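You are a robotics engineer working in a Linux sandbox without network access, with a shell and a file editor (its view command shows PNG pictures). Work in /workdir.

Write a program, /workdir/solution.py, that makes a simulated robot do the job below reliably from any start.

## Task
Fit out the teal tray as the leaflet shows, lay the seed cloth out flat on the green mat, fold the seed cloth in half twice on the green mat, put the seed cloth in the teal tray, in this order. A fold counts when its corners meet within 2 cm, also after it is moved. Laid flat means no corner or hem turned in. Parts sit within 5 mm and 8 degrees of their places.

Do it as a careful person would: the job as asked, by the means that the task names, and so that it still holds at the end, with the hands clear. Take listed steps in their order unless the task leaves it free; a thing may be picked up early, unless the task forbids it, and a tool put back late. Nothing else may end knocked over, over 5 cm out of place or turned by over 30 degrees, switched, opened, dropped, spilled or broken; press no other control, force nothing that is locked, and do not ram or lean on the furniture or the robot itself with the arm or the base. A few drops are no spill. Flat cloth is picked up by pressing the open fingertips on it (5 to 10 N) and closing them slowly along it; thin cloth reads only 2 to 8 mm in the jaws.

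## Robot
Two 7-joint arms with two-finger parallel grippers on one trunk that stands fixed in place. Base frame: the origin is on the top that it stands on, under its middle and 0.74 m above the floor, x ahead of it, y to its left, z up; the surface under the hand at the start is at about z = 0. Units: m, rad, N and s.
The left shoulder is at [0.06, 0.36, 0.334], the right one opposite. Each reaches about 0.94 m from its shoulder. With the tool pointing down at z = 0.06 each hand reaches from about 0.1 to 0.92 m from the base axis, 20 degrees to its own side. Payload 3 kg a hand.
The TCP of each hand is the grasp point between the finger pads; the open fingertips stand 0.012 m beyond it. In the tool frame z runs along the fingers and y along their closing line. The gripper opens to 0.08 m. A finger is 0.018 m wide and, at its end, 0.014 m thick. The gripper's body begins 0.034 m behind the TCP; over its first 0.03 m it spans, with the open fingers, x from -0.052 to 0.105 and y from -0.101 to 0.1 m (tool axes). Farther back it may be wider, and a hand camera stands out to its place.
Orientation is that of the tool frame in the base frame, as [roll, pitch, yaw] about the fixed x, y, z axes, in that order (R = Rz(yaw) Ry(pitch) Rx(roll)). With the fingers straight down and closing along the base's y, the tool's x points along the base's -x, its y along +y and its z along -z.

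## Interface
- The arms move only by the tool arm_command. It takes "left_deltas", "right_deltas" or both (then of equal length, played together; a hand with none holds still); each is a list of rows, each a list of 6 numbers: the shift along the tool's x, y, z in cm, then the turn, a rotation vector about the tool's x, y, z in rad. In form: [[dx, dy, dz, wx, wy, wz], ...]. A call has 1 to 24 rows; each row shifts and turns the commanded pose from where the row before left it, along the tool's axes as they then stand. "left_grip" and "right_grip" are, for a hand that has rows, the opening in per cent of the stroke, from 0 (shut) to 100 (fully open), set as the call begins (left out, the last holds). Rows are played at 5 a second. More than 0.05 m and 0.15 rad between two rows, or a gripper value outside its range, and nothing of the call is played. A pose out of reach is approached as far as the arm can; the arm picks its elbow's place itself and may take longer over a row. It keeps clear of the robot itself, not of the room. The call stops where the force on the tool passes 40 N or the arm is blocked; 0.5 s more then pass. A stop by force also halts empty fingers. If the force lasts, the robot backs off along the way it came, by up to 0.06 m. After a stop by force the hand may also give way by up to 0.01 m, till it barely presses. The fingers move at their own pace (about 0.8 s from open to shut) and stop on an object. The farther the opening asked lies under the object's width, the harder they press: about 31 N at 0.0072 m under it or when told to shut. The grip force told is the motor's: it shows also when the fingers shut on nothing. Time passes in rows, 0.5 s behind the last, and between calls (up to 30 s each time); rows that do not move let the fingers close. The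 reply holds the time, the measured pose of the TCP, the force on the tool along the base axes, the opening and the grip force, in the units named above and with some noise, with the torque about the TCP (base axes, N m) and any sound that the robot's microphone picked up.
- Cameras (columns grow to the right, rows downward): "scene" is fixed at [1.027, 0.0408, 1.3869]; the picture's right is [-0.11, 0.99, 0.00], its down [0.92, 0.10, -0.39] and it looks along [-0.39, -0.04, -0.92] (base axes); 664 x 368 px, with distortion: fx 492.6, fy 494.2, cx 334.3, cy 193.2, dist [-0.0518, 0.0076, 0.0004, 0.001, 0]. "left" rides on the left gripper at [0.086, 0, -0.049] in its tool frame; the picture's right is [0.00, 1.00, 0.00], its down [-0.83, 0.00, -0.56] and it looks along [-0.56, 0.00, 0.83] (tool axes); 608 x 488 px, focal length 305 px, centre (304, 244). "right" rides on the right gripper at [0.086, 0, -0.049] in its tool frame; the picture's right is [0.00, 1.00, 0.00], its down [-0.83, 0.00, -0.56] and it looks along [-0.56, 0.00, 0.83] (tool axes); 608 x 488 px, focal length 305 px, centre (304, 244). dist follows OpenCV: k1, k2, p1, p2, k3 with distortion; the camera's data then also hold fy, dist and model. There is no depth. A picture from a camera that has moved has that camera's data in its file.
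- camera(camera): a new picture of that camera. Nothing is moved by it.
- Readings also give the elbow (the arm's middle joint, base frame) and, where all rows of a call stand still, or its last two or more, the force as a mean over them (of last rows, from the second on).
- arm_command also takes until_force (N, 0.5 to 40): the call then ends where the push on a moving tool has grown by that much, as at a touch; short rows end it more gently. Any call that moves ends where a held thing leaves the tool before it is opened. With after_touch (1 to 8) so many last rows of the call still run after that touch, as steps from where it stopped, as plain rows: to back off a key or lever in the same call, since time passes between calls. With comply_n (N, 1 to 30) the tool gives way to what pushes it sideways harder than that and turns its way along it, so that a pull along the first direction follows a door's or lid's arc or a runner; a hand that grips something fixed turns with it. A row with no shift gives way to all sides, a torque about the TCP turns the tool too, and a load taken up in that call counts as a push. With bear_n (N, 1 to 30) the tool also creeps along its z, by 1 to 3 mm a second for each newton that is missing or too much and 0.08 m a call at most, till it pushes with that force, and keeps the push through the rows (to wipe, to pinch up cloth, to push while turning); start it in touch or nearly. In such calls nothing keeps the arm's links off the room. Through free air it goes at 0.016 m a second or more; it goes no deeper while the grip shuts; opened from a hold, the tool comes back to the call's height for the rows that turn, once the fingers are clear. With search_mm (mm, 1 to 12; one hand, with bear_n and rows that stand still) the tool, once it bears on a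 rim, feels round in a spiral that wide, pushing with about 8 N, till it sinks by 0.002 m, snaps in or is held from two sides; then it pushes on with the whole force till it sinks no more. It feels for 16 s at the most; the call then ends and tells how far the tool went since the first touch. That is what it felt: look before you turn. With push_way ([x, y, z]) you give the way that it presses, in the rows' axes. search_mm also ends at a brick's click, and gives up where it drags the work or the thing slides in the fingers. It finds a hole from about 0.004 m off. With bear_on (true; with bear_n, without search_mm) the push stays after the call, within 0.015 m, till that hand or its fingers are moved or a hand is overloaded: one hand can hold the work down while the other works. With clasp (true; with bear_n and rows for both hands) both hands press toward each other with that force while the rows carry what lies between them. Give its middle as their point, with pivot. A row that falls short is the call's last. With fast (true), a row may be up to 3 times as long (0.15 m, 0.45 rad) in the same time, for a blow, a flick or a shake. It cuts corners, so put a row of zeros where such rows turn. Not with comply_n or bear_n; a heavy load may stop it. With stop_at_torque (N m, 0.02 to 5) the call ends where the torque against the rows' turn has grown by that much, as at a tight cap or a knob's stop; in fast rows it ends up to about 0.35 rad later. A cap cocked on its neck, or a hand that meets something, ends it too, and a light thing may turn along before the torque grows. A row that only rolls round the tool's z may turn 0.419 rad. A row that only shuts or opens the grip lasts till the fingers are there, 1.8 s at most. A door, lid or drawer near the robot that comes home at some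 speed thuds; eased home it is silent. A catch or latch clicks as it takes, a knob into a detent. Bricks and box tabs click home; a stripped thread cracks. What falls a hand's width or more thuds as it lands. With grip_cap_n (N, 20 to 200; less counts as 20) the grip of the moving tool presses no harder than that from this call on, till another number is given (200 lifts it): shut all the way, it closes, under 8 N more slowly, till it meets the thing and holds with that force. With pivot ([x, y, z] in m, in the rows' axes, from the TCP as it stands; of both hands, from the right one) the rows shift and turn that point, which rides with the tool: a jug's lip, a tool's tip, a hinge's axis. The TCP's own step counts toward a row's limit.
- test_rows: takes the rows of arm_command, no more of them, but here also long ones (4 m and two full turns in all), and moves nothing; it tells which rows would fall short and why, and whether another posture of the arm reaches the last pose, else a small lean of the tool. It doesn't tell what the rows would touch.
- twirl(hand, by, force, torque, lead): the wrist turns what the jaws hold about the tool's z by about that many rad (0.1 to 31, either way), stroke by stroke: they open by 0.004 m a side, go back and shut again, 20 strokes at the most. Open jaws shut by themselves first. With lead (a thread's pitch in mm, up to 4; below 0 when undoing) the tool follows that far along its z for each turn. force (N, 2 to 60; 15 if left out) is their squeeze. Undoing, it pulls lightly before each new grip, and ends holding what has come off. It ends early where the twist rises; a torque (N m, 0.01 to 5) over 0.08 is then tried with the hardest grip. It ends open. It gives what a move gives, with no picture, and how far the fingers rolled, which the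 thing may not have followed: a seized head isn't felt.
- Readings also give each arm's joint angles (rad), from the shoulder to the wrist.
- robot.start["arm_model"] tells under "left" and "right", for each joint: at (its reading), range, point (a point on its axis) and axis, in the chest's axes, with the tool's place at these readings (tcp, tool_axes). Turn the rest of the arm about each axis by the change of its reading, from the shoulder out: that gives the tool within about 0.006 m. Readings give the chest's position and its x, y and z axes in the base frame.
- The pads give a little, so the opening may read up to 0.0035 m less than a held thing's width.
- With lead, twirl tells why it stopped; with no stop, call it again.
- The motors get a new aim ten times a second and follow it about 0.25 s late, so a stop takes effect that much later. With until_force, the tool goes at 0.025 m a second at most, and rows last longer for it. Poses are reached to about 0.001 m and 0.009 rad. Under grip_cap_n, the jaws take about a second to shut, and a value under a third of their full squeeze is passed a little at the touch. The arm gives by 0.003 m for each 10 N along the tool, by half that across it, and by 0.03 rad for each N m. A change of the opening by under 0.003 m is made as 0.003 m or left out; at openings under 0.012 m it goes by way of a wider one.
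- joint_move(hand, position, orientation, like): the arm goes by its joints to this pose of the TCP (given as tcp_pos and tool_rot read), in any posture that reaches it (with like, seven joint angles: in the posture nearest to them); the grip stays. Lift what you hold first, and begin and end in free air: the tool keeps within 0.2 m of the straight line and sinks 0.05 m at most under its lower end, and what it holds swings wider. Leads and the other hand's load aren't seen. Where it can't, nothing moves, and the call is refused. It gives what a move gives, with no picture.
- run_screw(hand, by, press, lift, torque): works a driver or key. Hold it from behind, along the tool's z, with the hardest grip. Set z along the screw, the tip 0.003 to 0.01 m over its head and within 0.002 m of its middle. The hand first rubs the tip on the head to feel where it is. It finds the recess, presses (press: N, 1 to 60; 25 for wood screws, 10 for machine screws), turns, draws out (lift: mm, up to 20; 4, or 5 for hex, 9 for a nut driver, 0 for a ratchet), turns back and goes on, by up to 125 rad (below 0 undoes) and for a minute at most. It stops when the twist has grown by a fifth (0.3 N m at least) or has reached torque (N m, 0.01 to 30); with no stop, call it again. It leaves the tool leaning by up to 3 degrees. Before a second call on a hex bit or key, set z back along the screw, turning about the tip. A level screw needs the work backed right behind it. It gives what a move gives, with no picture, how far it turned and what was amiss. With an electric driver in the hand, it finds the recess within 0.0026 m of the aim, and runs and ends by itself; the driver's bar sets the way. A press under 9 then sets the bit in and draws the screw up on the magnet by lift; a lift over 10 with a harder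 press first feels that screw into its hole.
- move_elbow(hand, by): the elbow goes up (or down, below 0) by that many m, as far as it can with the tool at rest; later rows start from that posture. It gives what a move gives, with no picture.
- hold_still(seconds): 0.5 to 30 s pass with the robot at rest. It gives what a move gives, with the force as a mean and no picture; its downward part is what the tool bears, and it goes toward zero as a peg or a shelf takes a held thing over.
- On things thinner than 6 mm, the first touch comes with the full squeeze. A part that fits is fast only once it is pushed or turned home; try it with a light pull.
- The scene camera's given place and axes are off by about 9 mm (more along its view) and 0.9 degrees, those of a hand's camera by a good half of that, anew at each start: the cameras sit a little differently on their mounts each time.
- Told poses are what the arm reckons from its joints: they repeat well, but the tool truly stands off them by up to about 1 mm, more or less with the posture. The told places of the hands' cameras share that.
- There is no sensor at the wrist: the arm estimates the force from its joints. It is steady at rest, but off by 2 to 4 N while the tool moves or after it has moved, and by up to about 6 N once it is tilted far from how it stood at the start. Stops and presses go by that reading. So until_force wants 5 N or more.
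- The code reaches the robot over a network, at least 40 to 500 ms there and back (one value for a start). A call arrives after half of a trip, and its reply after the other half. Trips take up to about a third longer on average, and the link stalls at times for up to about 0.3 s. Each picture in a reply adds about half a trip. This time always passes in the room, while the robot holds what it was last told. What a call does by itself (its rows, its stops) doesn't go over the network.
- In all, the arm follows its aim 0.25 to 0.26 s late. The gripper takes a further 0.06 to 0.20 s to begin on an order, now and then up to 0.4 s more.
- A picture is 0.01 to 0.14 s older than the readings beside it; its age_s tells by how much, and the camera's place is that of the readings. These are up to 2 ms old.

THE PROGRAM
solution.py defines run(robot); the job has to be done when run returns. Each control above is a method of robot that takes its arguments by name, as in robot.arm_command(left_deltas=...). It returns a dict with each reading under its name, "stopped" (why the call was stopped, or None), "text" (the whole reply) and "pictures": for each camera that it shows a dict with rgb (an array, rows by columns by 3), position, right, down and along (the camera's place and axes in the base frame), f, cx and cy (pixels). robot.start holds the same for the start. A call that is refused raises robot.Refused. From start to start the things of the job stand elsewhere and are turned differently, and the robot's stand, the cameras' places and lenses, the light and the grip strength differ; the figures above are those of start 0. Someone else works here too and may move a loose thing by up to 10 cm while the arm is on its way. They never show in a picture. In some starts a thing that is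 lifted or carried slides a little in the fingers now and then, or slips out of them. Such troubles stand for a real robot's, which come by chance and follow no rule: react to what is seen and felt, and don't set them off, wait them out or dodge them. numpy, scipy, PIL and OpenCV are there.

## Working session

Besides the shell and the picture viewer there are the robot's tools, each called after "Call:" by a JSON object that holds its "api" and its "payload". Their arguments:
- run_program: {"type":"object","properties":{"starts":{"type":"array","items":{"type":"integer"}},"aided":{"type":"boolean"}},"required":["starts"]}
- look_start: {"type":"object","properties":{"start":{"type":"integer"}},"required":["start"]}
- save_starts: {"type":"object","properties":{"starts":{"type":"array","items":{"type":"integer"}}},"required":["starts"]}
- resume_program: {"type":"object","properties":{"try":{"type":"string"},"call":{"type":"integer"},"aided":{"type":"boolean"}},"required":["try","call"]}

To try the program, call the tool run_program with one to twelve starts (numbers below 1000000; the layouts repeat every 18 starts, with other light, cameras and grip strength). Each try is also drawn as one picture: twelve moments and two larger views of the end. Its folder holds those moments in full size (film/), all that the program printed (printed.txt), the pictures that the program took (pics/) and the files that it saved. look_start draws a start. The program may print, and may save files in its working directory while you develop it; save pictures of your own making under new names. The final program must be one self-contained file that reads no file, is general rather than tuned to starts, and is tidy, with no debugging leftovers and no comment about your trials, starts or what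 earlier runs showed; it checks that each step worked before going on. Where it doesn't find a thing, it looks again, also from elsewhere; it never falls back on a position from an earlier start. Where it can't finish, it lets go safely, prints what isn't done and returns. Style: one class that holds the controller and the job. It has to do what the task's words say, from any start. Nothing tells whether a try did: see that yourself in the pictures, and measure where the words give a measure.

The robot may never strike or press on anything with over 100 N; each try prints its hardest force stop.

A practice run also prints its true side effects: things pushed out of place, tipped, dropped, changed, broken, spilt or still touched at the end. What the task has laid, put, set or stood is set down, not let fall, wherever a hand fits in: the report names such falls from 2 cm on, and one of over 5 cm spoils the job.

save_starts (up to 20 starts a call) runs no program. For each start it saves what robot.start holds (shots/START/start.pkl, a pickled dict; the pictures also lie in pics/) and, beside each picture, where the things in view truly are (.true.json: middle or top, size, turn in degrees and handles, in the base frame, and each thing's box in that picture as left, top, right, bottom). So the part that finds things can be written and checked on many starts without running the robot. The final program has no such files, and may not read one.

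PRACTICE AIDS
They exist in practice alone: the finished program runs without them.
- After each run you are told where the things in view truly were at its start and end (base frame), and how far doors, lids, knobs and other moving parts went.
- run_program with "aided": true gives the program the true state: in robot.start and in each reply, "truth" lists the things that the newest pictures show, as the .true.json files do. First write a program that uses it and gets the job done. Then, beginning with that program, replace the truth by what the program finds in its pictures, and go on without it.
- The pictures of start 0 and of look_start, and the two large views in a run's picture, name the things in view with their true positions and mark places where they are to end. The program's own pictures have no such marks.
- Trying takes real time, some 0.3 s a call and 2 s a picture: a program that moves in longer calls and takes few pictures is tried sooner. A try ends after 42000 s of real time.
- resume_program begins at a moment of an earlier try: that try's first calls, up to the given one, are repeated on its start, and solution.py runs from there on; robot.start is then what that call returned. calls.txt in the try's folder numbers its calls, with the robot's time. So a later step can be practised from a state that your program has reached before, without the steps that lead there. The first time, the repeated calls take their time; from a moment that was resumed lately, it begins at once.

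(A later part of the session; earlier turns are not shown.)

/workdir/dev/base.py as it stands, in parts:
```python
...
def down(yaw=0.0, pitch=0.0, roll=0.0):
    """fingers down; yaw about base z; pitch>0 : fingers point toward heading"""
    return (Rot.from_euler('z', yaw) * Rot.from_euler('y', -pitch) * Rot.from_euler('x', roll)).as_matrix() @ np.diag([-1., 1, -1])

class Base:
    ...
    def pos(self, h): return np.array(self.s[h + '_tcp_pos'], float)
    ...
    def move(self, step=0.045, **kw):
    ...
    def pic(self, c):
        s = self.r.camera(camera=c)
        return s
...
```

View /workdir/v/a.png

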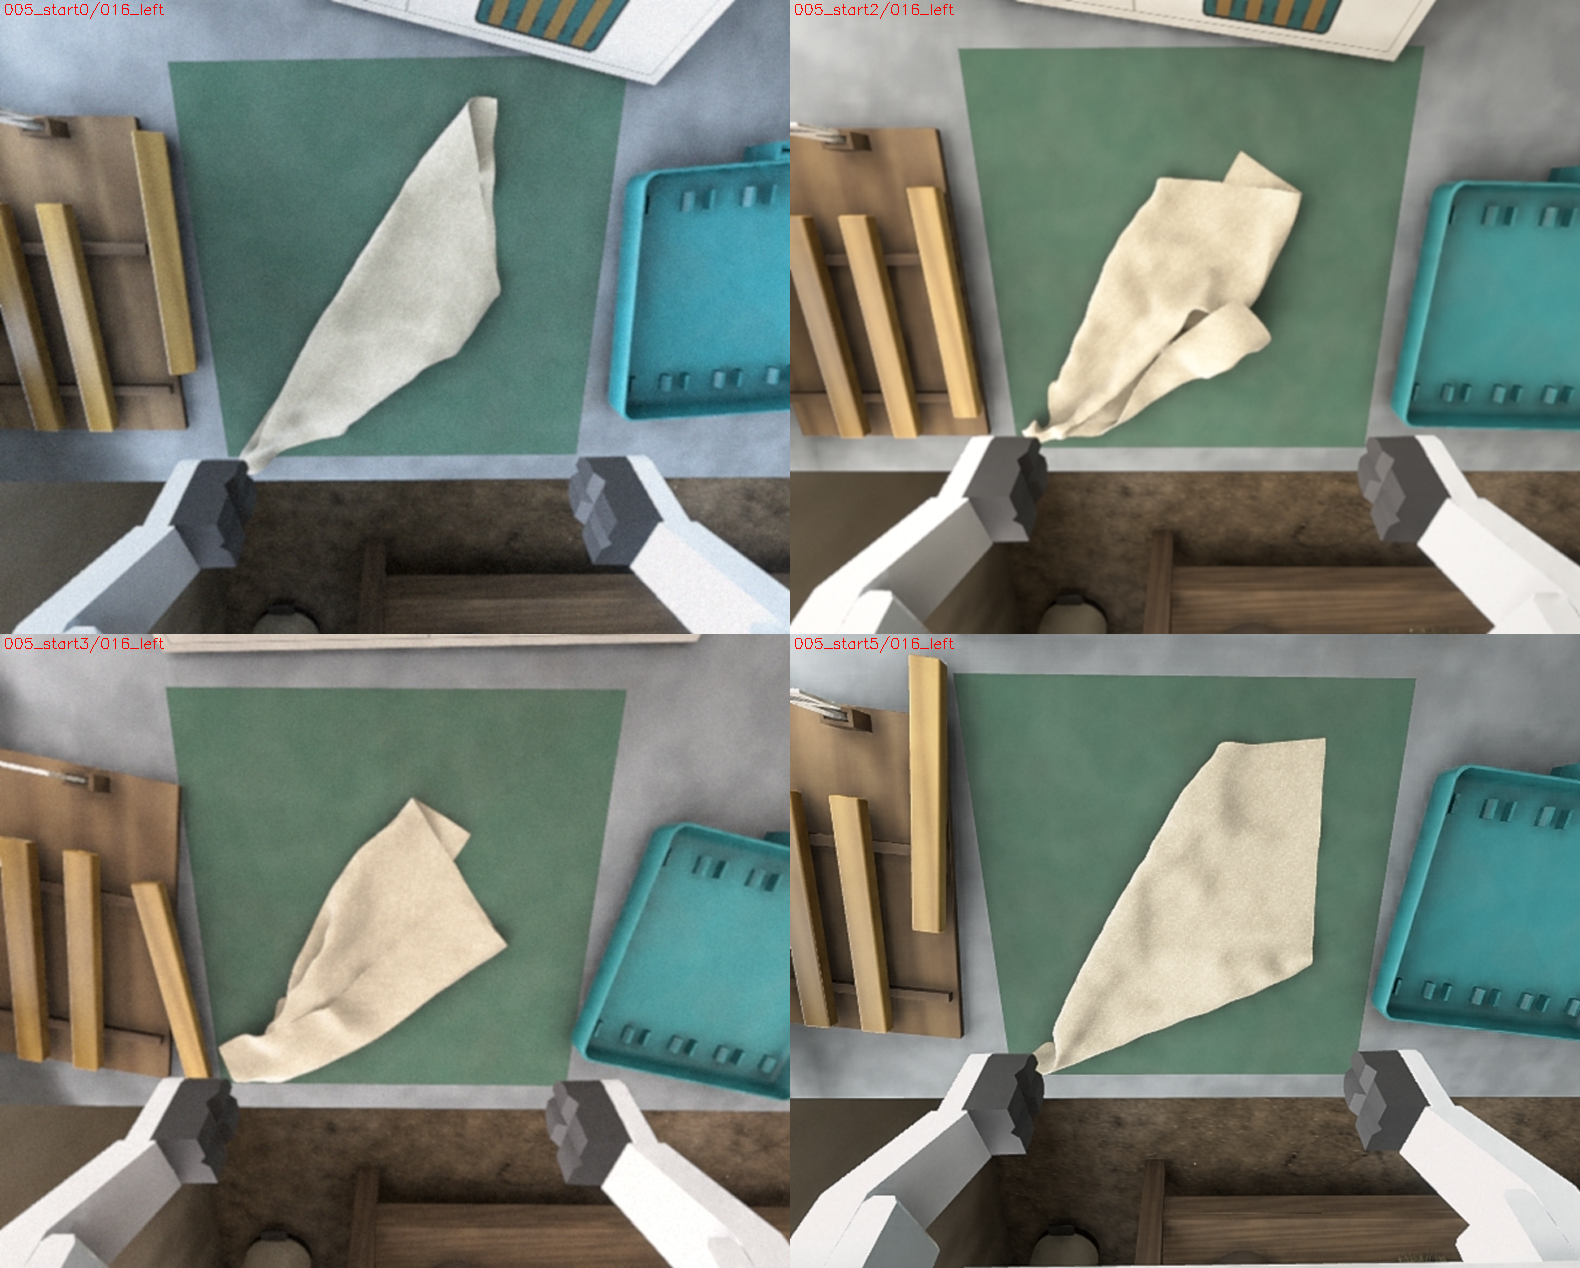

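```bash
cd /workdir; cat > dev/tools.py <<'EOF'
import json, cv2, numpy as np, glob, pickle
def load(path):
    path = path.replace('.png', '')
    d = json.load(open(path + '.json'))
    d = {k: np.array(v) if isinstance(v, list) else v for k, v in d.items()}
    d['rgb'] = cv2.imread(path + '.png')[..., ::-1].copy()
    return d
def truth(i):
    out = []; seen = set()
    for c in ['scene', 'right', 'left']:
        for t in json.load(open(f'/workdir/shots/{i%18}/pics/000_{c}.true.json'))['things']:
            t.pop('box', None); k = json.dumps(t)
            if k not in seen: seen.add(k); out.append(t)
    return out
def mat_y(i):
    return {0:.005,1:.005,2:.055,3:.005,4:.055,5:-.095,6:.005,7:-.095,8:.005,9:.005,10:.055,11:.055,12:-.095,13:.005,14:.005,15:.005,16:.005,17:.055}[i%18]
def grid(ims, cols):
    H=max(i.shape[0] for i in ims);W=max(i.shape[1] for i in ims)
    rows=(len(ims)+cols-1)//cols
    M=np.zeros((rows*H,cols*W,3),np.uint8)
    for k,i in enumerate(ims):
        if i.ndim==2: i=np.dstack([i]*3)
        M[k//cols*H:k//cols*H+i.shape[0],k%cols*W:k%cols*W+i.shape[1]]=i
    return M
def save(name, rgb): cv2.imwrite(name, np.ascontiguousarray(rgb[..., ::-1]) if rgb.ndim==3 else rgb)
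EOF
python3 - <<'EOF'
import sys; sys.path.insert(0,'/workdir/dev')
from tools import *
ims=[]
for i in (0,5,11,13,12,2):
    p=load(f'/workdir/shots/{i}/pics/000_scene')
    xs=np.arange(-0.3,0.9,0.003); ys=np.arange(-0.95,0.85,0.003)
    X,Y=np.meshgrid(xs,ys,indexing='ij')
    P=np.stack([X,Y,0*X],-1)-p['position']
    z=P@p['along']; a=P@p['right']/z; b=P@p['down']/z; r=a*a+b*b; k=1+p['dist'][0]*r+p['dist'][1]*r*r if 'dist' in p else 1
    o=cv2.remap(p['rgb'],(p['cx']+p['f']*a*k).astype('f4'),(p['cy']+p.get('fy',p['f'])*b*k).astype('f4'),1)
    for y in np.arange(-0.9,0.9,0.1):
        u=int((y+0.95)/0.003); cv2.line(o,(u,250),(u,350),(255,0,0),1); cv2.putText(o,'%.1f'%y,(u-12,365),0,0.3,(255,255,0))
    ims.append(o)
save('/workdir/v/a.png',grid(ims,3))
EOF
cat > dev/e4.py <<'EOF'
def run(robot):
    b = Base(robot)
    yc = [t for t in robot.start['truth'] if t['name']=='seed cloth'][0]['centre'][1]
    ty = [t for t in robot.start['truth'] if t['name']=='teal tray'][0]['centre'][1]
    yc = min((0.005,0.055,-0.095), key=lambda v: abs(v+0.322-ty))
    def cam(p, R): return np.array(p) - R @ [0.086, 0, -0.049], R
    def both(l, r):
        b.move(left=l, right=r); b.pic('left'); b.pic('right')
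        print(b.pos('left')-l[0], b.pos('right')-r[0])
    both(cam([0.44,yc+0.25,0.38],down(0,-0.3)), cam([0.44,yc-0.25,0.38],down(0,-0.3)))
    both(cam([0.51,yc+0.26,0.27],down(-1.57,-0.1)), cam([0.51,yc-0.26,0.27],down(1.57,-0.1)))
    both(cam([0.66,yc+0.2,0.32],down(-2.6,-0.1)), cam([0.66,yc-0.2,0.32],down(2.6,-0.1)))
    both(cam([0.51,yc+0.26,0.35],down(-1.57,-0.1)), cam([0.51,yc-0.26,0.35],down(1.57,-0.1)))
    both(cam([0.46,yc+0.33,0.25],down(0,-0.35)), cam([0.44,yc-0.12,0.33],down(0,-0.3,-0.45)))
    both(cam([0.40,yc+0.33,0.16],down(0,-0.35)), cam([0.44,yc-0.48,0.33],down(0,-0.3,0.25)))
    if abs(ty-0.325)<0.0006:
        b.move(left=([0.55,0.15,0.2],down(-np.pi/2)), right=([0.55,-0.15,0.2],down(np.pi/2)))
        for tilt in (0,0.1,0.2):
            s=robot.test_rows(left_deltas=b.rows('left',[0.55,0.03,0.2],down(-np.pi/2,tilt),12), right_deltas=b.rows('right',[0.55,-0.03,0.2],down(np.pi/2,tilt),12))
            print(s)
        b.move(left=([0.55,0.03,0.2],down(-np.pi/2)), right=([0.55,-0.03,0.2],down(np.pi/2)), step=0.01)
        print(b.s['text']); b.pic('left'); b.pic('scene')
EOF
cat dev/base.py dev/e4.py > solution.py
```

```text
(no output)
```

View /workdir/v/a.png

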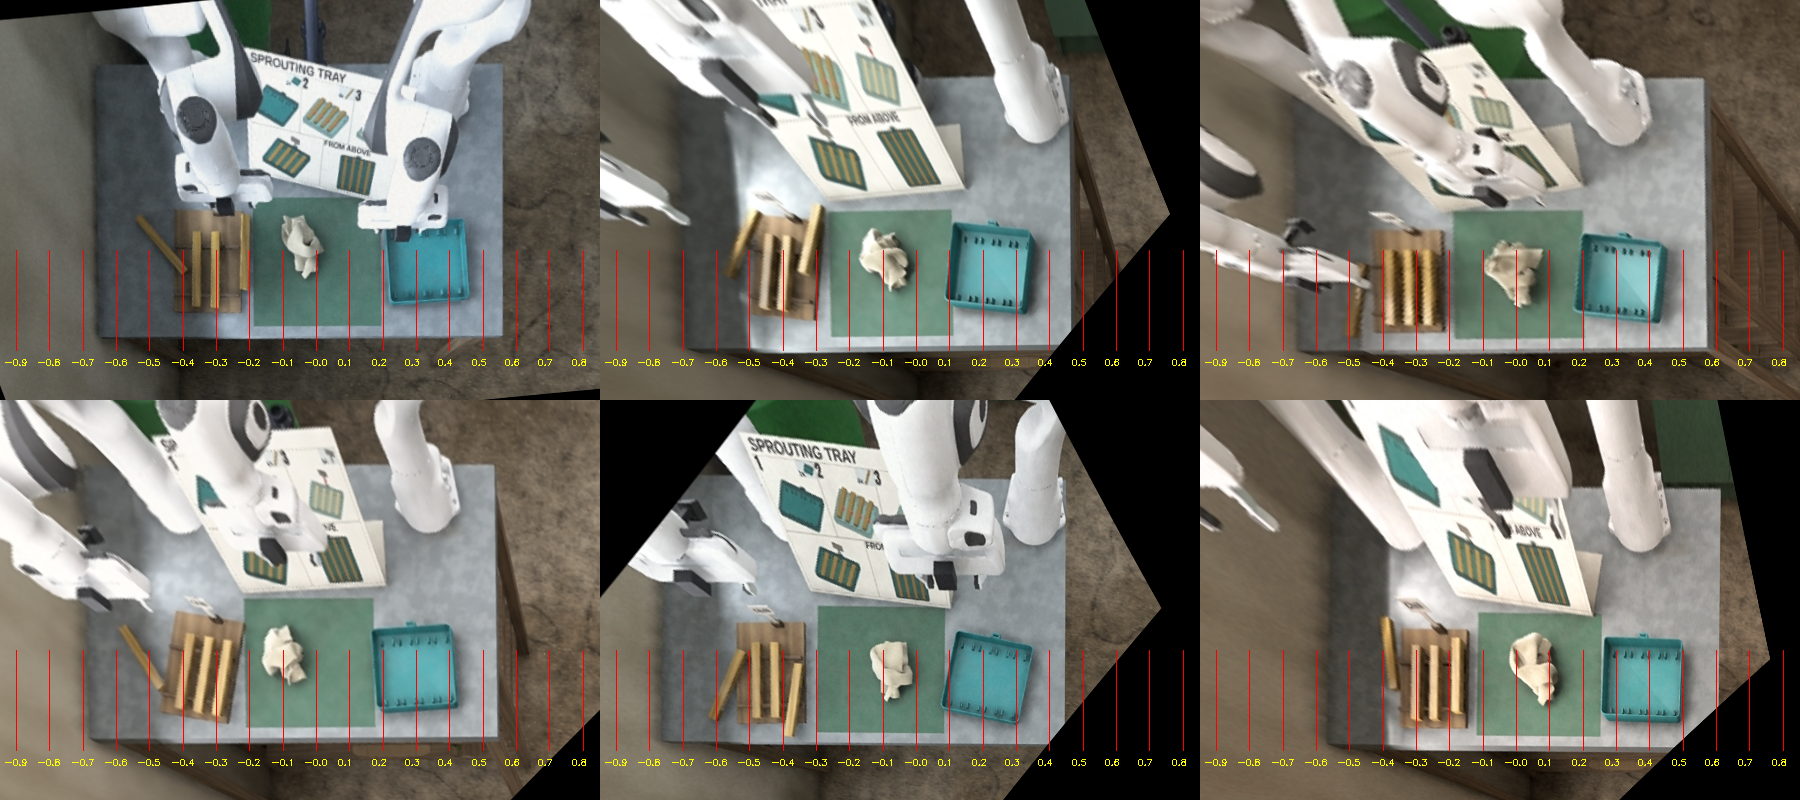

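Call:
{"api": "run_program", "payload": {"starts": [0,1,3,4,5,6,7,8,9,10,12,17], "aided": true}}

```text
start 0: the program ran to its end; ended at 23 s after 25 calls; force stops 0; side effects: none; picture: runs/006_start0/film.png
truly, at the start (base frame, m): teal tray middle [0.513, 0.325, 0.016], turned 94.0 degrees; bamboo lath middle [0.463, -0.451, 0.012], turned 130.0 degrees; bamboo lath middle [0.539, -0.345, 0.022], turned 89.0 degrees; bamboo lath middle [0.54, -0.291, 0.022], turned 89.0 degrees; bamboo lath middle [0.484, -0.207, 0.01], turned -92.0 degrees; seed cloth middle [0.461, -0.041, 0.025], its own corners [[0.562, -0.03, 0.008], [0.491, -0.025, 0.001], [0.372, -0.034, 0.001], [0.482, -0.079, 0.03]], 14% lying open; green mat top [0.51, 0.005, 0.0], turned 90.0 degrees; teal tray top [0.519, 0.325, 0.016], turned 94.0 degrees; parts board middle [0.51, -0.318, 0.014], turned 89.0 degrees; leaflet middle [0.202, 0.034, 0.133], turned 77.0 degrees
truly, at the end (base frame, m): teal tray middle [0.513, 0.325, 0.016], turned 94.0 degrees; bamboo lath middle [0.463, -0.451, 0.012], turned 130.0 degrees; bamboo lath middle [0.539, -0.345, 0.022], turned 89.0 degrees; bamboo lath middle [0.54, -0.291, 0.022], turned 89.0 degrees; bamboo lath middle [0.484, -0.207, 0.01], turned -92.0 degrees; white seed label middle [0.371, -0.285, 0.049], turned 89.0 degrees; seed cloth middle [0.461, -0.041, 0.025], its own corners [[0.562, -0.03, 0.008], [0.491, -0.025, 0.001], [0.372, -0.034, 0.001], [0.482, -0.079, 0.03]], 14% lying open; green mat top [0.51, 0.005, 0.0], turned 90.0 degrees; teal tray top [0.519, 0.325, 0.016], turned 94.0 degrees; parts board middle [0.51, -0.318, 0.014], turned 89.0 degrees; leaflet middle [0.202, 0.034, 0.133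], turned 77.0 degrees
tilt': 4, 'foot_top_z': [0.0, 0.023]}, {'name': 'bamboo lath', 'centre': [0.539, -0.345, 0.022], 'size': [0.024, 0.218, 0.012], 'yaw': 89.0, 'tilt': 0, 'foot_top_z': [0.016, 0.028]}, {'name': 'bamboo lath', 'centre': [0.54, -0.291, 0.022], 'size': [0.024, 0.218, 0.012], 'yaw': 89.0, 'tilt': 0, 'foot_top_z': [0.016, 0.028]}, {'name': 'bamboo lath', 'centre': [0.484, -0.207, 0.01], 'size': [0.024, 0.218, 0.012], 'yaw': -92.0, 'tilt': 25, 'foot_top_z': [0.0, 0.021]}, {'name': 'white seed label', 'centre': [0.371, -0.285, 0.049], 'size': [0.056, 0.002, 0.082], 'yaw': 89.0, 'tilt': 2, 'foot_top_z': [0.008, 0.09]}, {'name': 'seed cloth', 'centre': [0.461, -0.041, 0.025], 'corners': [[0.479, 0.026, 0.003], [0.372, -0.034, 0.001], [0.392, -0.09, 0.037], [0.562, -0.03, 0.008]], 'top_z': 0.076, 'own_corners': [[0.562, -0.03, 0.008], [0.491, -0.025, 0.001], [0.372, -0.034, 0.001], [0.482, -0.079, 0.03]], 'lies_open': 0.14}, {'name': 'green mat', 'top': [0.51, 0.005, 0.0], 'size': [0.38, 0.38], 'yaw': 90.0}, {'name': 'teal tray', 'top': [0.519, 0.325, 0.016], 'size': [0.224, 0.224], 'yaw': 94.0}, {'name': 'parts board', 'centre': [0.51, -0.318, 0.014], 'size': [0.2, 0.3, 0.028], 'yaw': 89.0, 'tilt': 0, 'foot_top_z': [0.0, 0.028]}, {'name': 'leaflet', 'centre': [0.202, 0.034, 0.133], 'size': [0.42, 0.193, 0.265], 'yaw': 77.0, 'tilt': 0, 'foot_top_z': [0.0, 0.265]}], 'pictures': {}}
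stopped stopped in row 11 (left hand): the arm was blocked (arm near the other arm); the commanded pose is now the measured one
time: 22.3
left_tcp_pos: [0.5493, 0.0569, 0.1996]
left_tool_rot: [3.138, -0.002, 1.572]
left_force: [-0.2, 0.2, -0.1]
left_torque: [-0.01, -0.07, -0.06]
left_gripper_width: 0.0799
left_grasp_force: 0.1
left_joint angles: [-0.305, 0.391, 0.895, 2.094, -0.417, 0.838, -0.73]
left_elbow: [0.2401, 0.349, 0.607]
right_tcp_pos: [0.55, -0.0577, 0.1996]
right_tool_rot: [3.142, 0.002, -1.569]
right_force: [0.1, 0.7, -0.7]
right_torque: [-0.29, 0.11, 0.19]
right_gripper_width: 0.0799
right_grasp_force: 0.0
right_joint angles: [0.103, 0.278, 0.463, 2.105, -0.171, 0.794, -0.902]
right_elbow: [0.2131, -0.3068, 0.6178]
left joints allow a turn about the tool's z of: [3.316, -1.222]
right joints allow a turn about the tool's z of: [2.793, -3.316]
chest position: [-0.0001, 0.0, 0.3341]
chest axes: [[1.0, 0.0, 0.0], [0.0, 1.0, 0.0], [0.0, 0.0, 1.0]]
stops so far: 1
stopped in row 11 (left hand): the arm was blocked (arm near the other arm); the commanded pose is now the measured one

start 1: the program ran to its end; ended at 22 s after 18 calls; force stops 0; side effects: none; picture: runs/006_start1/film.png
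truly, at the start (base frame, m): teal tray middle [0.537, 0.33, 0.016], turned 84.0 degrees; bamboo lath middle [0.475, -0.436, 0.006], turned -90.0 degrees; bamboo lath middle [0.56, -0.337, 0.022], turned 90.0 degrees; bamboo lath middle [0.56, -0.283, 0.022], turned 90.0 degrees; bamboo lath middle [0.457, -0.2, 0.01], turned 90.0 degrees; white seed label middle [0.391, -0.28, 0.049], turned 90.0 degrees; seed cloth middle [0.449, -0.056, 0.022], its own corners [[0.538, -0.081, 0.011], [0.474, -0.035, 0.001], [0.375, -0.03, 0.001], [0.477, -0.103, 0.001]], 15% lying open; green mat top [0.51, 0.005, 0.0], turned 90.0 degrees; teal tray top [0.544, 0.33, 0.016], turned 84.0 degrees; parts board middle [0.53, -0.31, 0.014], turned 90.0 degrees
truly, at the end (base frame, m): teal tray middle [0.537, 0.33, 0.016], turned 84.0 degrees; bamboo lath middle [0.475, -0.436, 0.006], turned -90.0 degrees; bamboo lath middle [0.56, -0.337, 0.022], turned 90.0 degrees; bamboo lath middle [0.56, -0.283, 0.022], turned 90.0 degrees; bamboo lath middle [0.457, -0.2, 0.01], turned 90.0 degrees; white seed label middle [0.391, -0.28, 0.049], turned 90.0 degrees; seed cloth middle [0.449, -0.056, 0.022], its own corners [[0.538, -0.081, 0.011], [0.474, -0.035, 0.001], [0.375, -0.03, 0.001], [0.477, -0.103, 0.001]], 15% lying open; green mat top [0.51, 0.005, 0.0], turned 90.0 degrees; teal tray top [0.544, 0.33, 0.016], turned 84.0 degrees; parts board middle [0.53, -0.31, 0.014], turned 90.0 degrees
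[-7.84479384e-05 -1.00000000e-04 -7.37742600e-05] [-7.84479384e-05 -8.00000000e-04 -1.73774260e-04]
[-6.42464611e-05 -4.21504782e-04 -5.91220697e-05] [-0.00056425  0.0011215   0.00034088]
[ 0.00123252  0.00048989 -0.00045912] [-0.00066748 -0.00048989  0.00034088]
[-9.64246461e-04  8.78495218e-04 -5.91220697e-05] [ 3.57535389e-05 -7.84952176e-05 -3.59122070e-04]
[ 6.15939260e-04 -3.00000000e-04 -8.15256293e-05] [0.00047998 0.00071331 0.00036601]
[ 0.00011594 -0.0003     -0.00038153] [ 8.71388691e-04 -2.27940035e-05 -3.29030057e-04]

start 3: the program ran to its end; ended at 16 s after 18 calls; force stops 0; side effects: none; picture: runs/006_start3/film.png
truly, at the start (base frame, m): teal tray middle [0.552, 0.326, 0.016], turned 78.0 degrees; bamboo lath middle [0.406, -0.376, 0.018], turned 65.0 degrees; bamboo lath middle [0.549, -0.34, 0.022], turned 79.0 degrees; bamboo lath middle [0.559, -0.287, 0.022], turned 79.0 degrees; bamboo lath middle [0.586, -0.208, 0.015], turned -88.0 degrees; white seed label middle [0.393, -0.252, 0.049], turned 79.0 degrees; seed cloth middle [0.453, -0.013, 0.026], its own corners [[0.55, 0.013, 0.021], [0.487, 0.009, 0.001], [0.355, -0.012, 0.001], [0.481, -0.047, 0.016]], 15% lying open; green mat top [0.51, 0.005, 0.0], turned 90.0 degrees; teal tray top [0.559, 0.324, 0.016], turned 78.0 degrees; parts board middle [0.524, -0.308, 0.014], turned 79.0 degrees
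truly, at the end (base frame, m): teal tray middle [0.552, 0.326, 0.016], turned 78.0 degrees; bamboo lath middle [0.406, -0.376, 0.018], turned 65.0 degrees; bamboo lath middle [0.549, -0.34, 0.022], turned 79.0 degrees; bamboo lath middle [0.559, -0.287, 0.022], turned 79.0 degrees; bamboo lath middle [0.586, -0.208, 0.015], turned -88.0 degrees; white seed label middle [0.393, -0.252, 0.049], turned 79.0 degrees; seed cloth middle [0.453, -0.013, 0.026], its own corners [[0.55, 0.013, 0.021], [0.487, 0.009, 0.001], [0.355, -0.012, 0.001], [0.481, -0.047, 0.016]], 15% lying open; green mat top [0.51, 0.005, 0.0], turned 90.0 degrees; teal tray top [0.559, 0.324, 0.016], turned 78.0 degrees; parts board middle [0.524, -0.308, 0.014], turned 79.0 degrees; leaflet middle [0.197, 0.028, 0.133], turned 91.0 degrees
[-0.00057845  0.0002      0.00032623] [2.15520616e-05 4.00000000e-04 1.26225740e-04]
[ 0.00043575 -0.0015215  -0.00045912] [-9.64246461e-04  2.15047824e-05  2.40877930e-04]
[0.00013252 0.00048989 0.00044088] [ 3.25171104e-05 -5.89888148e-04 -1.05912207e-03]
[-0.00086425  0.0002785  -0.00025912] [ 4.35753539e-04 -7.84952176e-05 -2.59122070e-04]
[0.00111594 0.0002     0.00111847] [ 0.00017998 -0.00038669  0.00056601]
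[ 1.15939260e-04  1.00000000e-04 -4.81525629e-04] [ 0.00027139  0.00127721 -0.00122903]

start 4: the program ran to its end; ended at 25 s after 18 calls; force stops 0; side effects: none; picture: runs/006_start4/film.png
truly, at the start (base frame, m): teal tray middle [0.522, 0.372, 0.016], turned 94.0 degrees; bamboo lath middle [0.356, -0.233, 0.006], turned 4.0 degrees; bamboo lath middle [0.56, -0.287, 0.022], turned 90.0 degrees; bamboo lath middle [0.56, -0.233, 0.022], turned 90.0 degrees; bamboo lath middle [0.577, -0.146, 0.012], turned 175.0 degrees; white seed label middle [0.391, -0.23, 0.049], turned 90.0 degrees; seed cloth middle [0.447, 0.104, 0.026], its own corners [[0.55, 0.122, 0.013], [0.466, 0.117, 0.001], [0.357, 0.12, 0.001], [0.464, 0.063, 0.04]], 15% lying open; green mat top [0.51, 0.055, 0.0], turned 90.0 degrees; teal tray top [0.528, 0.372, 0.016], turned 94.0 degrees; parts board middle [0.53, -0.26, 0.014], turned 90.0 degrees
truly, at the end (base frame, m): teal tray middle [0.522, 0.372, 0.016], turned 94.0 degrees; bamboo lath middle [0.356, -0.233, 0.006], turned 4.0 degrees; bamboo lath middle [0.56, -0.287, 0.022], turned 90.0 degrees; bamboo lath middle [0.56, -0.233, 0.022], turned 90.0 degrees; bamboo lath middle [0.577, -0.146, 0.012], turned 175.0 degrees; white seed label middle [0.391, -0.23, 0.049], turned 90.0 degrees; seed cloth middle [0.447, 0.104, 0.026], its own corners [[0.55, 0.122, 0.013], [0.466, 0.117, 0.001], [0.357, 0.12, 0.001], [0.464, 0.063, 0.04]], 15% lying open; green mat top [0.51, 0.055, 0.0], turned 90.0 degrees; teal tray top [0.528, 0.372, 0.016], turned 94.0 degrees; parts board middle [0.53, -0.26, 0.014], turned 90.0 degrees; leaflet middle [0.176, 0.078, 0.133], turned 85.0 degrees
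[-4.78447938e-04 -1.00000000e-04  6.26225740e-04] [-0.00047845 -0.0003      0.00062623]
[ 3.57535389e-05 -5.21504782e-04 -5.91220697e-05] [-6.42464611e-05 -1.78495218e-04 -1.55912207e-03]
[ 0.00033252  0.00048989 -0.00095912] [ 0.00093252 -0.00138989  0.00094088]
[-0.00066425 -0.0007215  -0.00045912] [-6.42464611e-05  2.21504782e-04 -9.59122070e-04]
[-1.84060740e-04  3.00000000e-04  1.84743707e-05] [0.00047998 0.00041331 0.00036601]
[0.00041594 0.0007     0.00011847] [0.00117139 0.00017721 0.00017097]

start 5: the program ran to its end; ended at 15 s after 18 calls; force stops 0; side effects: none; picture: runs/006_start5/film.png
truly, at the start (base frame, m): teal tray middle [0.509, 0.225, 0.016], turned 83.0 degrees; bamboo lath middle [0.424, -0.535, 0.011], turned 61.0 degrees; bamboo lath middle [0.519, -0.441, 0.022], turned 84.0 degrees; bamboo lath middle [0.525, -0.387, 0.022], turned 84.0 degrees; bamboo lath middle [0.422, -0.312, 0.019], turned -98.0 degrees; white seed label middle [0.357, -0.366, 0.049], turned 84.0 degrees; seed cloth middle [0.474, -0.092, 0.021], its own corners [[0.575, -0.084, 0.012], [0.502, -0.07, 0.001], [0.387, -0.08, 0.001], [0.489, -0.13, 0.001]], 17% lying open; green mat top [0.51, -0.095, 0.0], turned 90.0 degrees; teal tray top [0.515, 0.224, 0.016], turned 83.0 degrees; parts board middle [0.492, -0.411, 0.014], turned 84.0 degrees
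truly, at the end (base frame, m): teal tray middle [0.509, 0.225, 0.016], turned 83.0 degrees; bamboo lath middle [0.424, -0.535, 0.011], turned 61.0 degrees; bamboo lath middle [0.519, -0.441, 0.022], turned 84.0 degrees; bamboo lath middle [0.525, -0.387, 0.022], turned 84.0 degrees; bamboo lath middle [0.422, -0.312, 0.019], turned -98.0 degrees; white seed label middle [0.357, -0.366, 0.049], turned 84.0 degrees; seed cloth middle [0.474, -0.092, 0.021], its own corners [[0.575, -0.084, 0.012], [0.502, -0.07, 0.001], [0.387, -0.08, 0.001], [0.489, -0.13, 0.001]], 17% lying open; green mat top [0.51, -0.095, 0.0], turned 90.0 degrees; teal tray top [0.515, 0.224, 0.016], turned 83.0 degrees; parts board middle [0.492, -0.411, 0.014], turned 84.0 degrees; leaflet middle [0.183, -0.076, 0.133], turned 94.0 degrees
[-7.84479384e-05 -2.00000000e-04  3.26225740e-04] [2.15520616e-05 1.00000000e-04 2.26225740e-04]
[0.00023575 0.0002785  0.00024088] [-6.64246461e-04  2.15047824e-05 -1.59122070e-04]
[-0.00026748  0.00028989 -0.00055912] [ 9.3251711e-04  1.0111852e-05 -1.5912207e-04]
[-0.00016425  0.0001785  -0.00035912] [-0.00056425 -0.0003785  -0.00045912]
[ 0.00161594 -0.001       0.00031847] [ 7.99773102e-05  1.13311171e-04 -1.33993530e-04]
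[ 2.15939260e-04  1.00000000e-04 -1.81525629e-04] [-0.00062861 -0.00052279 -0.00122903]

start 6: the program ran to its end; ended at 16 s after 18 calls; force stops 0; side effects: none; picture: runs/006_start6/film.png
truly, at the start (base frame, m): teal tray middle [0.542, 0.334, 0.016], turned 89.0 degrees; bamboo lath middle [0.52, -0.45, 0.011], turned 40.0 degrees; bamboo lath middle [0.563, -0.325, 0.022], turned 94.0 degrees; bamboo lath middle [0.559, -0.271, 0.022], turned 94.0 degrees; bamboo lath middle [0.582, -0.175, 0.011], turned 85.0 degrees; white seed label middle [0.391, -0.279, 0.049], turned 94.0 degrees; seed cloth middle [0.52, 0.046, 0.025], its own corners [[0.619, 0.007, 0.027], [0.556, 0.053, 0.001], [0.426, 0.064, 0.001], [0.55, 0.011, 0.037]], 15% lying open; teal tray top [0.549, 0.334, 0.016], turned 89.0 degrees; parts board middle [0.531, -0.3, 0.014], turned 94.0 degrees
truly, at the end (base frame, m): teal tray middle [0.542, 0.334, 0.016], turned 89.0 degrees; bamboo lath middle [0.52, -0.45, 0.011], turned 40.0 degrees; bamboo lath middle [0.563, -0.325, 0.022], turned 94.0 degrees; bamboo lath middle [0.559, -0.271, 0.022], turned 94.0 degrees; bamboo lath middle [0.582, -0.175, 0.011], turned 85.0 degrees; white seed label middle [0.391, -0.279, 0.049], turned 94.0 degrees; seed cloth middle [0.52, 0.046, 0.025], its own corners [[0.619, 0.007, 0.027], [0.556, 0.053, 0.001], [0.426, 0.064, 0.001], [0.55, 0.011, 0.037]], 15% lying open; green mat top [0.51, 0.005, 0.0], turned 90.0 degrees; teal tray top [0.549, 0.334, 0.016], turned 89.0 degrees; parts board middle [0.531, -0.3, 0.014], turned 94.0 degrees
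[-0.00017845 -0.0002      0.00032623] [-4.78447938e-04  2.00000000e-04 -7.37742600e-05]
[ 3.35753539e-04 -3.21504782e-04  4.08779303e-05] [ 3.57535389e-05 -1.78495218e-04 -2.59122070e-04]
[ 3.25171104e-05  7.89888148e-04 -5.91220697e-05] [ 3.3251711e-04 -8.9888148e-05  7.4087793e-04]
[-3.64246461e-04  7.84952176e-05 -5.91220697e-05] [ 0.00013575 -0.0003785  -0.00015912]
[ 0.00051594 -0.0003     -0.00028153] [-3.20022690e-04  4.13311171e-04  6.60064697e-05]
[ 1.59392604e-05 -1.00000000e-04  5.18474371e-04] [-2.86113089e-05 -5.22794003e-04  2.70969943e-04]

start 7: the program ran to its end; ended at 17 s after 18 calls; force stops 0; side effects: none; picture: runs/006_start7/film.png
truly, at the start (base frame, m): teal tray middle [0.508, 0.233, 0.016], turned 88.0 degrees; bamboo lath middle [0.456, -0.515, 0.018], turned 108.0 degrees; bamboo lath middle [0.548, -0.435, 0.022], turned 89.0 degrees; bamboo lath middle [0.549, -0.381, 0.022], turned 89.0 degrees; bamboo lath middle [0.512, -0.314, 0.022], turned 94.0 degrees; white seed label middle [0.381, -0.374, 0.049], turned 89.0 degrees; seed cloth middle [0.515, -0.073, 0.024], its own corners [[0.618, -0.055, 0.026], [0.548, -0.05, 0.001], [0.447, -0.044, 0.001], [0.551, -0.106, 0.001]], 15% lying open; green mat top [0.51, -0.095, 0.0], turned 90.0 degrees; teal tray top [0.515, 0.232, 0.016], turned 88.0 degrees; parts board middle [0.519, -0.408, 0.014], turned 89.0 degrees; leaflet middle [0.195, -0.077, 0.133], turned 90.0 degrees
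truly, at the end (base frame, m): teal tray middle [0.508, 0.233, 0.016], turned 88.0 degrees; bamboo lath middle [0.456, -0.515, 0.018], turned 108.0 degrees; bamboo lath middle [0.548, -0.435, 0.022], turned 89.0 degrees; bamboo lath middle [0.549, -0.381, 0.022], turned 89.0 degrees; bamboo lath middle [0.512, -0.314, 0.022], turned 94.0 degrees; white seed label middle [0.381, -0.374, 0.049], turned 89.0 degrees; seed cloth middle [0.515, -0.073, 0.024], its own corners [[0.618, -0.055, 0.026], [0.548, -0.05, 0.001], [0.447, -0.044, 0.001], [0.551, -0.106, 0.001]], 15% lying open; green mat top [0.51, -0.095, 0.0], turned 90.0 degrees; teal tray top [0.515, 0.232, 0.016], turned 88.0 degrees; parts board middle [0.519, -0.408, 0.014], turned 89.0 degrees; bamboo post middle [0.368, 0.18, -0.287], turned 90.0 degrees; leaflet middle [0.195, -0.077, 0.133], turned 90.0 degrees; bamboo post middle [0.298, 0.18, -0.287], turned 90.0 degrees; green post cap middle [0.368, 0.245, -0.352], turned 0.0 degrees
[ 2.15520616e-05 -2.00000000e-04 -2.73774260e-04] [-0.00057845 -0.0006      0.00012623]
[-6.42464611e-05  6.78495218e-04  1.40877930e-04] [0.00063575 0.0002215  0.00024088]
[ 3.25171104e-05 -1.10111852e-04 -5.91220697e-05] [-3.6748289e-04 -8.9888148e-05 -7.5912207e-04]
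[-0.00046425 -0.0005215   0.00044088] [0.00043575 0.0002215  0.00024088]
[ 0.00161594  0.0006     -0.00038153] [-0.00082002 -0.00068669 -0.00063399]
[ 0.00031594 -0.0006     -0.00098153] [1.07138869e-03 7.72059965e-05 7.09699430e-05]

start 8: the program ran to its end; ended at 18 s after 18 calls; force stops 0; side effects: none; picture: runs/006_start8/film.png
truly, at the start (base frame, m): teal tray middle [0.53, 0.331, 0.016], turned 84.0 degrees; bamboo lath middle [0.58, -0.466, 0.016], turned 148.0 degrees; bamboo lath middle [0.547, -0.345, 0.022], turned 94.0 degrees; bamboo lath middle [0.543, -0.291, 0.022], turned 94.0 degrees; bamboo lath middle [0.599, -0.211, 0.016], turned 101.0 degrees; white seed label middle [0.374, -0.3, 0.049], turned 94.0 degrees; seed cloth middle [0.433, 0.049, 0.026], its own corners [[0.541, 0.042, 0.011], [0.457, 0.052, 0.002], [0.346, 0.091, 0.001], [0.447, 0.005, 0.024]], 15% lying open; green mat top [0.51, 0.005, 0.0], turned 90.0 degrees; teal tray top [0.537, 0.33, 0.016], turned 84.0 degrees; parts board middle [0.515, -0.32, 0.014], turned 94.0 degrees; leaflet middle [0.196, -0.021, 0.133], turned 81.0 degrees
truly, at the end (base frame, m): teal tray middle [0.53, 0.331, 0.016], turned 84.0 degrees; bamboo lath middle [0.58, -0.466, 0.016], turned 148.0 degrees; bamboo lath middle [0.547, -0.345, 0.022], turned 94.0 degrees; bamboo lath middle [0.543, -0.291, 0.022], turned 94.0 degrees; bamboo lath middle [0.597, -0.205, 0.011], turned 95.0 degrees; white seed label middle [0.374, -0.3, 0.049], turned 94.0 degrees; seed cloth middle [0.433, 0.049, 0.026], its own corners [[0.541, 0.042, 0.011], [0.457, 0.052, 0.002], [0.346, 0.091, 0.001], [0.447, 0.005, 0.024]], 15% lying open; green mat top [0.51, 0.005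, 0.0], turned 90.0 degrees; teal tray top [0.537, 0.33, 0.016], turned 84.0 degrees; parts board middle [0.515, -0.32, 0.014], turned 94.0 degrees; leaflet middle [0.196, -0.021, 0.133], turned 81.0 degrees
[-5.78447938e-04  1.00000000e-04 -3.73774260e-04] [-0.00027845  0.0003      0.00032623]
[ 0.00063575 -0.0008215   0.00064088] [ 0.00033575  0.0003215  -0.00085912]
[0.00013252 0.00078989 0.00014088] [-0.00056748 -0.00028989  0.00014088]
[0.00023575 0.0007785  0.00054088] [-2.64246461e-04  2.15047824e-05  3.40877930e-04]
[0.00121594 0.         0.00011847] [-1.20022690e-04 -4.86688829e-04 -3.39935303e-05]
[1.59392604e-05 3.00000000e-04 3.18474371e-04] [-0.00052861  0.00017721  0.00057097]

start 9: the program ran to its end; ended at 15 s after 18 calls; force stops 0; side effects: none; picture: runs/006_start9/film.png
truly, at the start (base frame, m): teal tray middle [0.514, 0.329, 0.016], turned 95.0 degrees; bamboo lath middle [0.581, -0.47, 0.011], turned -138.0 degrees; bamboo lath middle [0.539, -0.342, 0.022], turned 90.0 degrees; bamboo lath middle [0.539, -0.288, 0.022], turned 90.0 degrees; bamboo lath middle [0.509, -0.213, 0.016], turned 76.0 degrees; white seed label middle [0.37, -0.286, 0.049], turned 90.0 degrees; seed cloth middle [0.452, -0.017, 0.021], its own corners [[0.558, -0.043, 0.018], [0.473, -0.025, 0.001], [0.359, -0.014, 0.001], [0.484, -0.042, 0.034]], 17% lying open; green mat top [0.51, 0.005, 0.0], turned 90.0 degrees; teal tray top [0.521, 0.33, 0.016], turned 95.0 degrees; parts board middle [0.509, -0.315, 0.014], turned 90.0 degrees; leaflet middle [0.163, -0.013, 0.133], turned 91.0 degrees
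truly, at the end (base frame, m): teal tray middle [0.514, 0.329, 0.016], turned 95.0 degrees; bamboo lath middle [0.581, -0.47, 0.011], turned -138.0 degrees; bamboo lath middle [0.539, -0.342, 0.022], turned 90.0 degrees; bamboo lath middle [0.539, -0.288, 0.022], turned 90.0 degrees; bamboo lath middle [0.509, -0.213, 0.016], turned 76.0 degrees; white seed label middle [0.37, -0.286, 0.049], turned 90.0 degrees; seed cloth middle [0.452, -0.017, 0.021], its own corners [[0.558, -0.043, 0.018], [0.473, -0.025, 0.001], [0.359, -0.014, 0.001], [0.484, -0.042, 0.034]], 17% lying open; green mat top [0.51, 0.005, 0.0], turned 90.0 degrees; teal tray top [0.521, 0.33, 0.016], turned 95.0 degrees; parts board middle [0.509, -0.315, 0.014], turned 90.0 degrees
[-3.78447938e-04 -1.00000000e-04  2.26225740e-04] [-0.00017845 -0.001       0.00042623]
[ 0.00043575 -0.0002215  -0.00025912] [ 0.00033575  0.0007215  -0.00085912]
[ 3.25171104e-05  8.98881480e-05 -4.59122070e-04] [0.00073252 0.00051011 0.00054088]
[-3.64246461e-04  6.78495218e-04  4.08779303e-05] [-0.00056425  0.0002215  -0.00045912]
[ 3.15939260e-04  1.00000000e-04 -7.81525629e-04] [7.99773102e-05 1.13311171e-04 6.60064697e-05]
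[ 0.00021594 -0.0003     -0.00118153] [ 0.00027139 -0.00132279  0.00077097]

start 10: the program ran to its end; ended at 21 s after 18 calls; force stops 0; side effects: none; picture: runs/006_start10/film.png
truly, at the start (base frame, m): teal tray middle [0.533, 0.38, 0.016], turned 90.0 degrees; bamboo lath middle [0.497, -0.38, 0.006], turned -90.0 degrees; bamboo lath middle [0.56, -0.287, 0.022], turned 90.0 degrees; bamboo lath middle [0.56, -0.233, 0.022], turned 90.0 degrees; bamboo lath middle [0.326, -0.303, 0.006], turned -13.0 degrees; white seed label middle [0.391, -0.23, 0.049], turned 90.0 degrees; seed cloth middle [0.478, 0.079, 0.027], its own corners [[0.579, 0.058, 0.011], [0.503, 0.089, 0.001], [0.398, 0.093, 0.001], [0.481, 0.034, 0.029]], 14% lying open; teal tray top [0.54, 0.38, 0.016], turned 90.0 degrees; parts board middle [0.53, -0.26, 0.014], turned 90.0 degrees
truly, at the end (base frame, m): teal tray middle [0.533, 0.38, 0.016], turned 90.0 degrees; bamboo lath middle [0.497, -0.38, 0.006], turned -90.0 degrees; bamboo lath middle [0.56, -0.287, 0.022], turned 90.0 degrees; bamboo lath middle [0.56, -0.233, 0.022], turned 90.0 degrees; bamboo lath middle [0.326, -0.303, 0.006], turned -13.0 degrees; white seed label middle [0.391, -0.23, 0.049], turned 90.0 degrees; seed cloth middle [0.478, 0.079, 0.027], its own corners [[0.579, 0.058, 0.011], [0.503, 0.089, 0.001], [0.398, 0.093, 0.001], [0.481, 0.034, 0.029]], 14% lying open; green mat top [0.51, 0.055, 0.0], turned 90.0 degrees; teal tray top [0.54, 0.38, 0.016], turned 90.0 degrees; parts board middle [0.53, -0.26, 0.014], turned 90.0 degrees; leaflet middle [0.183, 0.067, 0.133], turned 87.0 degrees
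[ 2.15520616e-05 -2.00000000e-04 -7.37742600e-05] [-0.00027845 -0.0007     -0.00077377]
[ 3.57535389e-05 -1.21504782e-04  1.40877930e-04] [-0.00056425  0.0006215  -0.00015912]
[ 1.3251711e-04 -1.0111852e-05  3.4087793e-04] [ 0.00103252 -0.00038989 -0.00025912]
[-0.00076425  0.0002785  -0.00045912] [-0.00116425  0.0008215   0.00094088]
[0.00041594 0.0005     0.00061847] [ 0.00047998 -0.00048669 -0.00033399]
[-0.00058406 -0.0003      0.00041847] [ 0.00097139  0.00077721 -0.00132903]

start 12: the program ran to its end; ended at 16 s after 18 calls; force stops 0; side effects: none; picture: runs/006_start12/film.png
truly, at the start (base frame, m): teal tray middle [0.536, 0.227, 0.016], turned 79.0 degrees; bamboo lath middle [0.569, -0.535, 0.015], turned 63.0 degrees; bamboo lath middle [0.556, -0.444, 0.022], turned 91.0 degrees; bamboo lath middle [0.555, -0.39, 0.022], turned 91.0 degrees; bamboo lath middle [0.612, -0.336, 0.022], turned 86.0 degrees; white seed label middle [0.386, -0.39, 0.049], turned 91.0 degrees; seed cloth middle [0.513, -0.054, 0.021], its own corners [[0.611, -0.07, 0.013], [0.545, -0.035, 0.001], [0.427, -0.02, 0.001], [0.536, -0.104, 0.001]], 15% lying open; green mat top [0.51, -0.095, 0.0], turned 90.0 degrees; teal tray top [0.542, 0.225, 0.016], turned 79.0 degrees; parts board middle [0.526, -0.417, 0.014], turned 91.0 degrees; leaflet middle [0.208, -0.085, 0.133], turned 83.0 degrees
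truly, at the end (base frame, m): teal tray middle [0.536, 0.227, 0.016], turned 79.0 degrees; bamboo lath middle [0.569, -0.535, 0.015], turned 63.0 degrees; bamboo lath middle [0.556, -0.444, 0.022], turned 91.0 degrees; bamboo lath middle [0.555, -0.39, 0.022], turned 91.0 degrees; bamboo lath middle [0.612, -0.336, 0.022], turned 86.0 degrees; white seed label middle [0.386, -0.39, 0.049], turned 91.0 degrees; seed cloth middle [0.513, -0.054, 0.021], its own corners [[0.611, -0.07, 0.013], [0.545, -0.035, 0.001], [0.427, -0.02, 0.001], [0.536, -0.104, 0.001]], 15% lying open; green mat top [0.51, -0.095, 0.0], turned 90.0 degrees; teal tray top [0.542, 0.225, 0.016], turned 79.0 degrees; parts board middle [0.526, -0.417, 0.014], turned 91.0 degrees; leaflet middle [0.208, -0.085, 0.133], turned 83.0 degrees
[-7.84479384e-05 -7.00000000e-04  6.26225740e-04] [-0.00097845 -0.0004      0.00012623]
[-0.00046425  0.0007785  -0.00065912] [ 0.00083575 -0.0004785  -0.00035912]
[3.3251711e-04 8.9888148e-05 3.4087793e-04] [ 8.3251711e-04  1.0111852e-05 -2.5912207e-04]
[ 3.57535389e-05 -2.21504782e-04 -3.59122070e-04] [-0.00036425  0.0005215  -0.00055912]
[ 0.00031594 -0.0001     -0.00028153] [-2.20022690e-04  2.13311171e-04 -3.39935303e-05]
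[-5.84060740e-04  1.00000000e-04  9.18474371e-04] [-0.00052861  0.00037721  0.00047097]

start 17: the program ran to its end; ended at 18 s after 18 calls; force stops 0; side effects: none; picture: runs/006_start17/film.png
truly, at the start (base frame, m): teal tray middle [0.522, 0.37, 0.016], turned 86.0 degrees; bamboo lath middle [0.461, -0.39, 0.012], turned -86.0 degrees; bamboo lath middle [0.539, -0.297, 0.022], turned 95.0 degrees; bamboo lath middle [0.535, -0.243, 0.022], turned 95.0 degrees; bamboo lath middle [0.529, -0.156, 0.006], turned -85.0 degrees; white seed label middle [0.366, -0.255, 0.049], turned 95.0 degrees; seed cloth middle [0.513, 0.03, 0.025], its own corners [[0.621, 0.017, 0.031], [0.548, 0.04, 0.001], [0.424, 0.037, 0.001], [0.541, 0.002, 0.033]], 15% lying open; green mat top [0.51, 0.055, 0.0], turned 90.0 degrees; teal tray top [0.529, 0.37, 0.016], turned 86.0 degrees; parts board middle [0.507, -0.273, 0.014], turned 95.0 degrees; leaflet middle [0.189, 0.063, 0.133], turned 84.0 degrees
truly, at the end (base frame, m): teal tray middle [0.522, 0.37, 0.016], turned 86.0 degrees; bamboo lath middle [0.461, -0.39, 0.012], turned -86.0 degrees; bamboo lath middle [0.539, -0.297, 0.022], turned 95.0 degrees; bamboo lath middle [0.535, -0.243, 0.022], turned 95.0 degrees; bamboo lath middle [0.529, -0.156, 0.006], turned -85.0 degrees; white seed label middle [0.366, -0.255, 0.049], turned 95.0 degrees; seed cloth middle [0.513, 0.03, 0.025], its own corners [[0.621, 0.017, 0.031], [0.548, 0.04, 0.001], [0.424, 0.037, 0.001], [0.541, 0.002, 0.033]], 15% lying open; green mat top [0.51, 0.055, 0.0], turned 90.0 degrees; teal tray top [0.529, 0.37, 0.016], turned 86.0 degrees; parts board middle [0.507, -0.273, 0.014], turned 95.0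 degrees; leaflet middle [0.189, 0.063, 0.133], turned 84.0 degrees
[-2.78447938e-04 -2.00000000e-04  2.62257400e-05] [ 2.15520616e-05 -3.00000000e-04  9.26225740e-04]
[ 0.00043575  0.0006785  -0.00055912] [-0.00026425  0.0004215  -0.00055912]
[ 0.00013252  0.00068989 -0.00015912] [ 0.00043252 -0.00098989  0.00014088]
[ 0.00023575 -0.0003215   0.00024088] [ 0.00033575  0.0010215  -0.00015912]
[-0.00128406 -0.001      -0.00068153] [-0.00022002 -0.00048669 -0.00053399]
[0.00021594 0.0013     0.00071847] [0.00207139 0.00097721 0.00037097]
```

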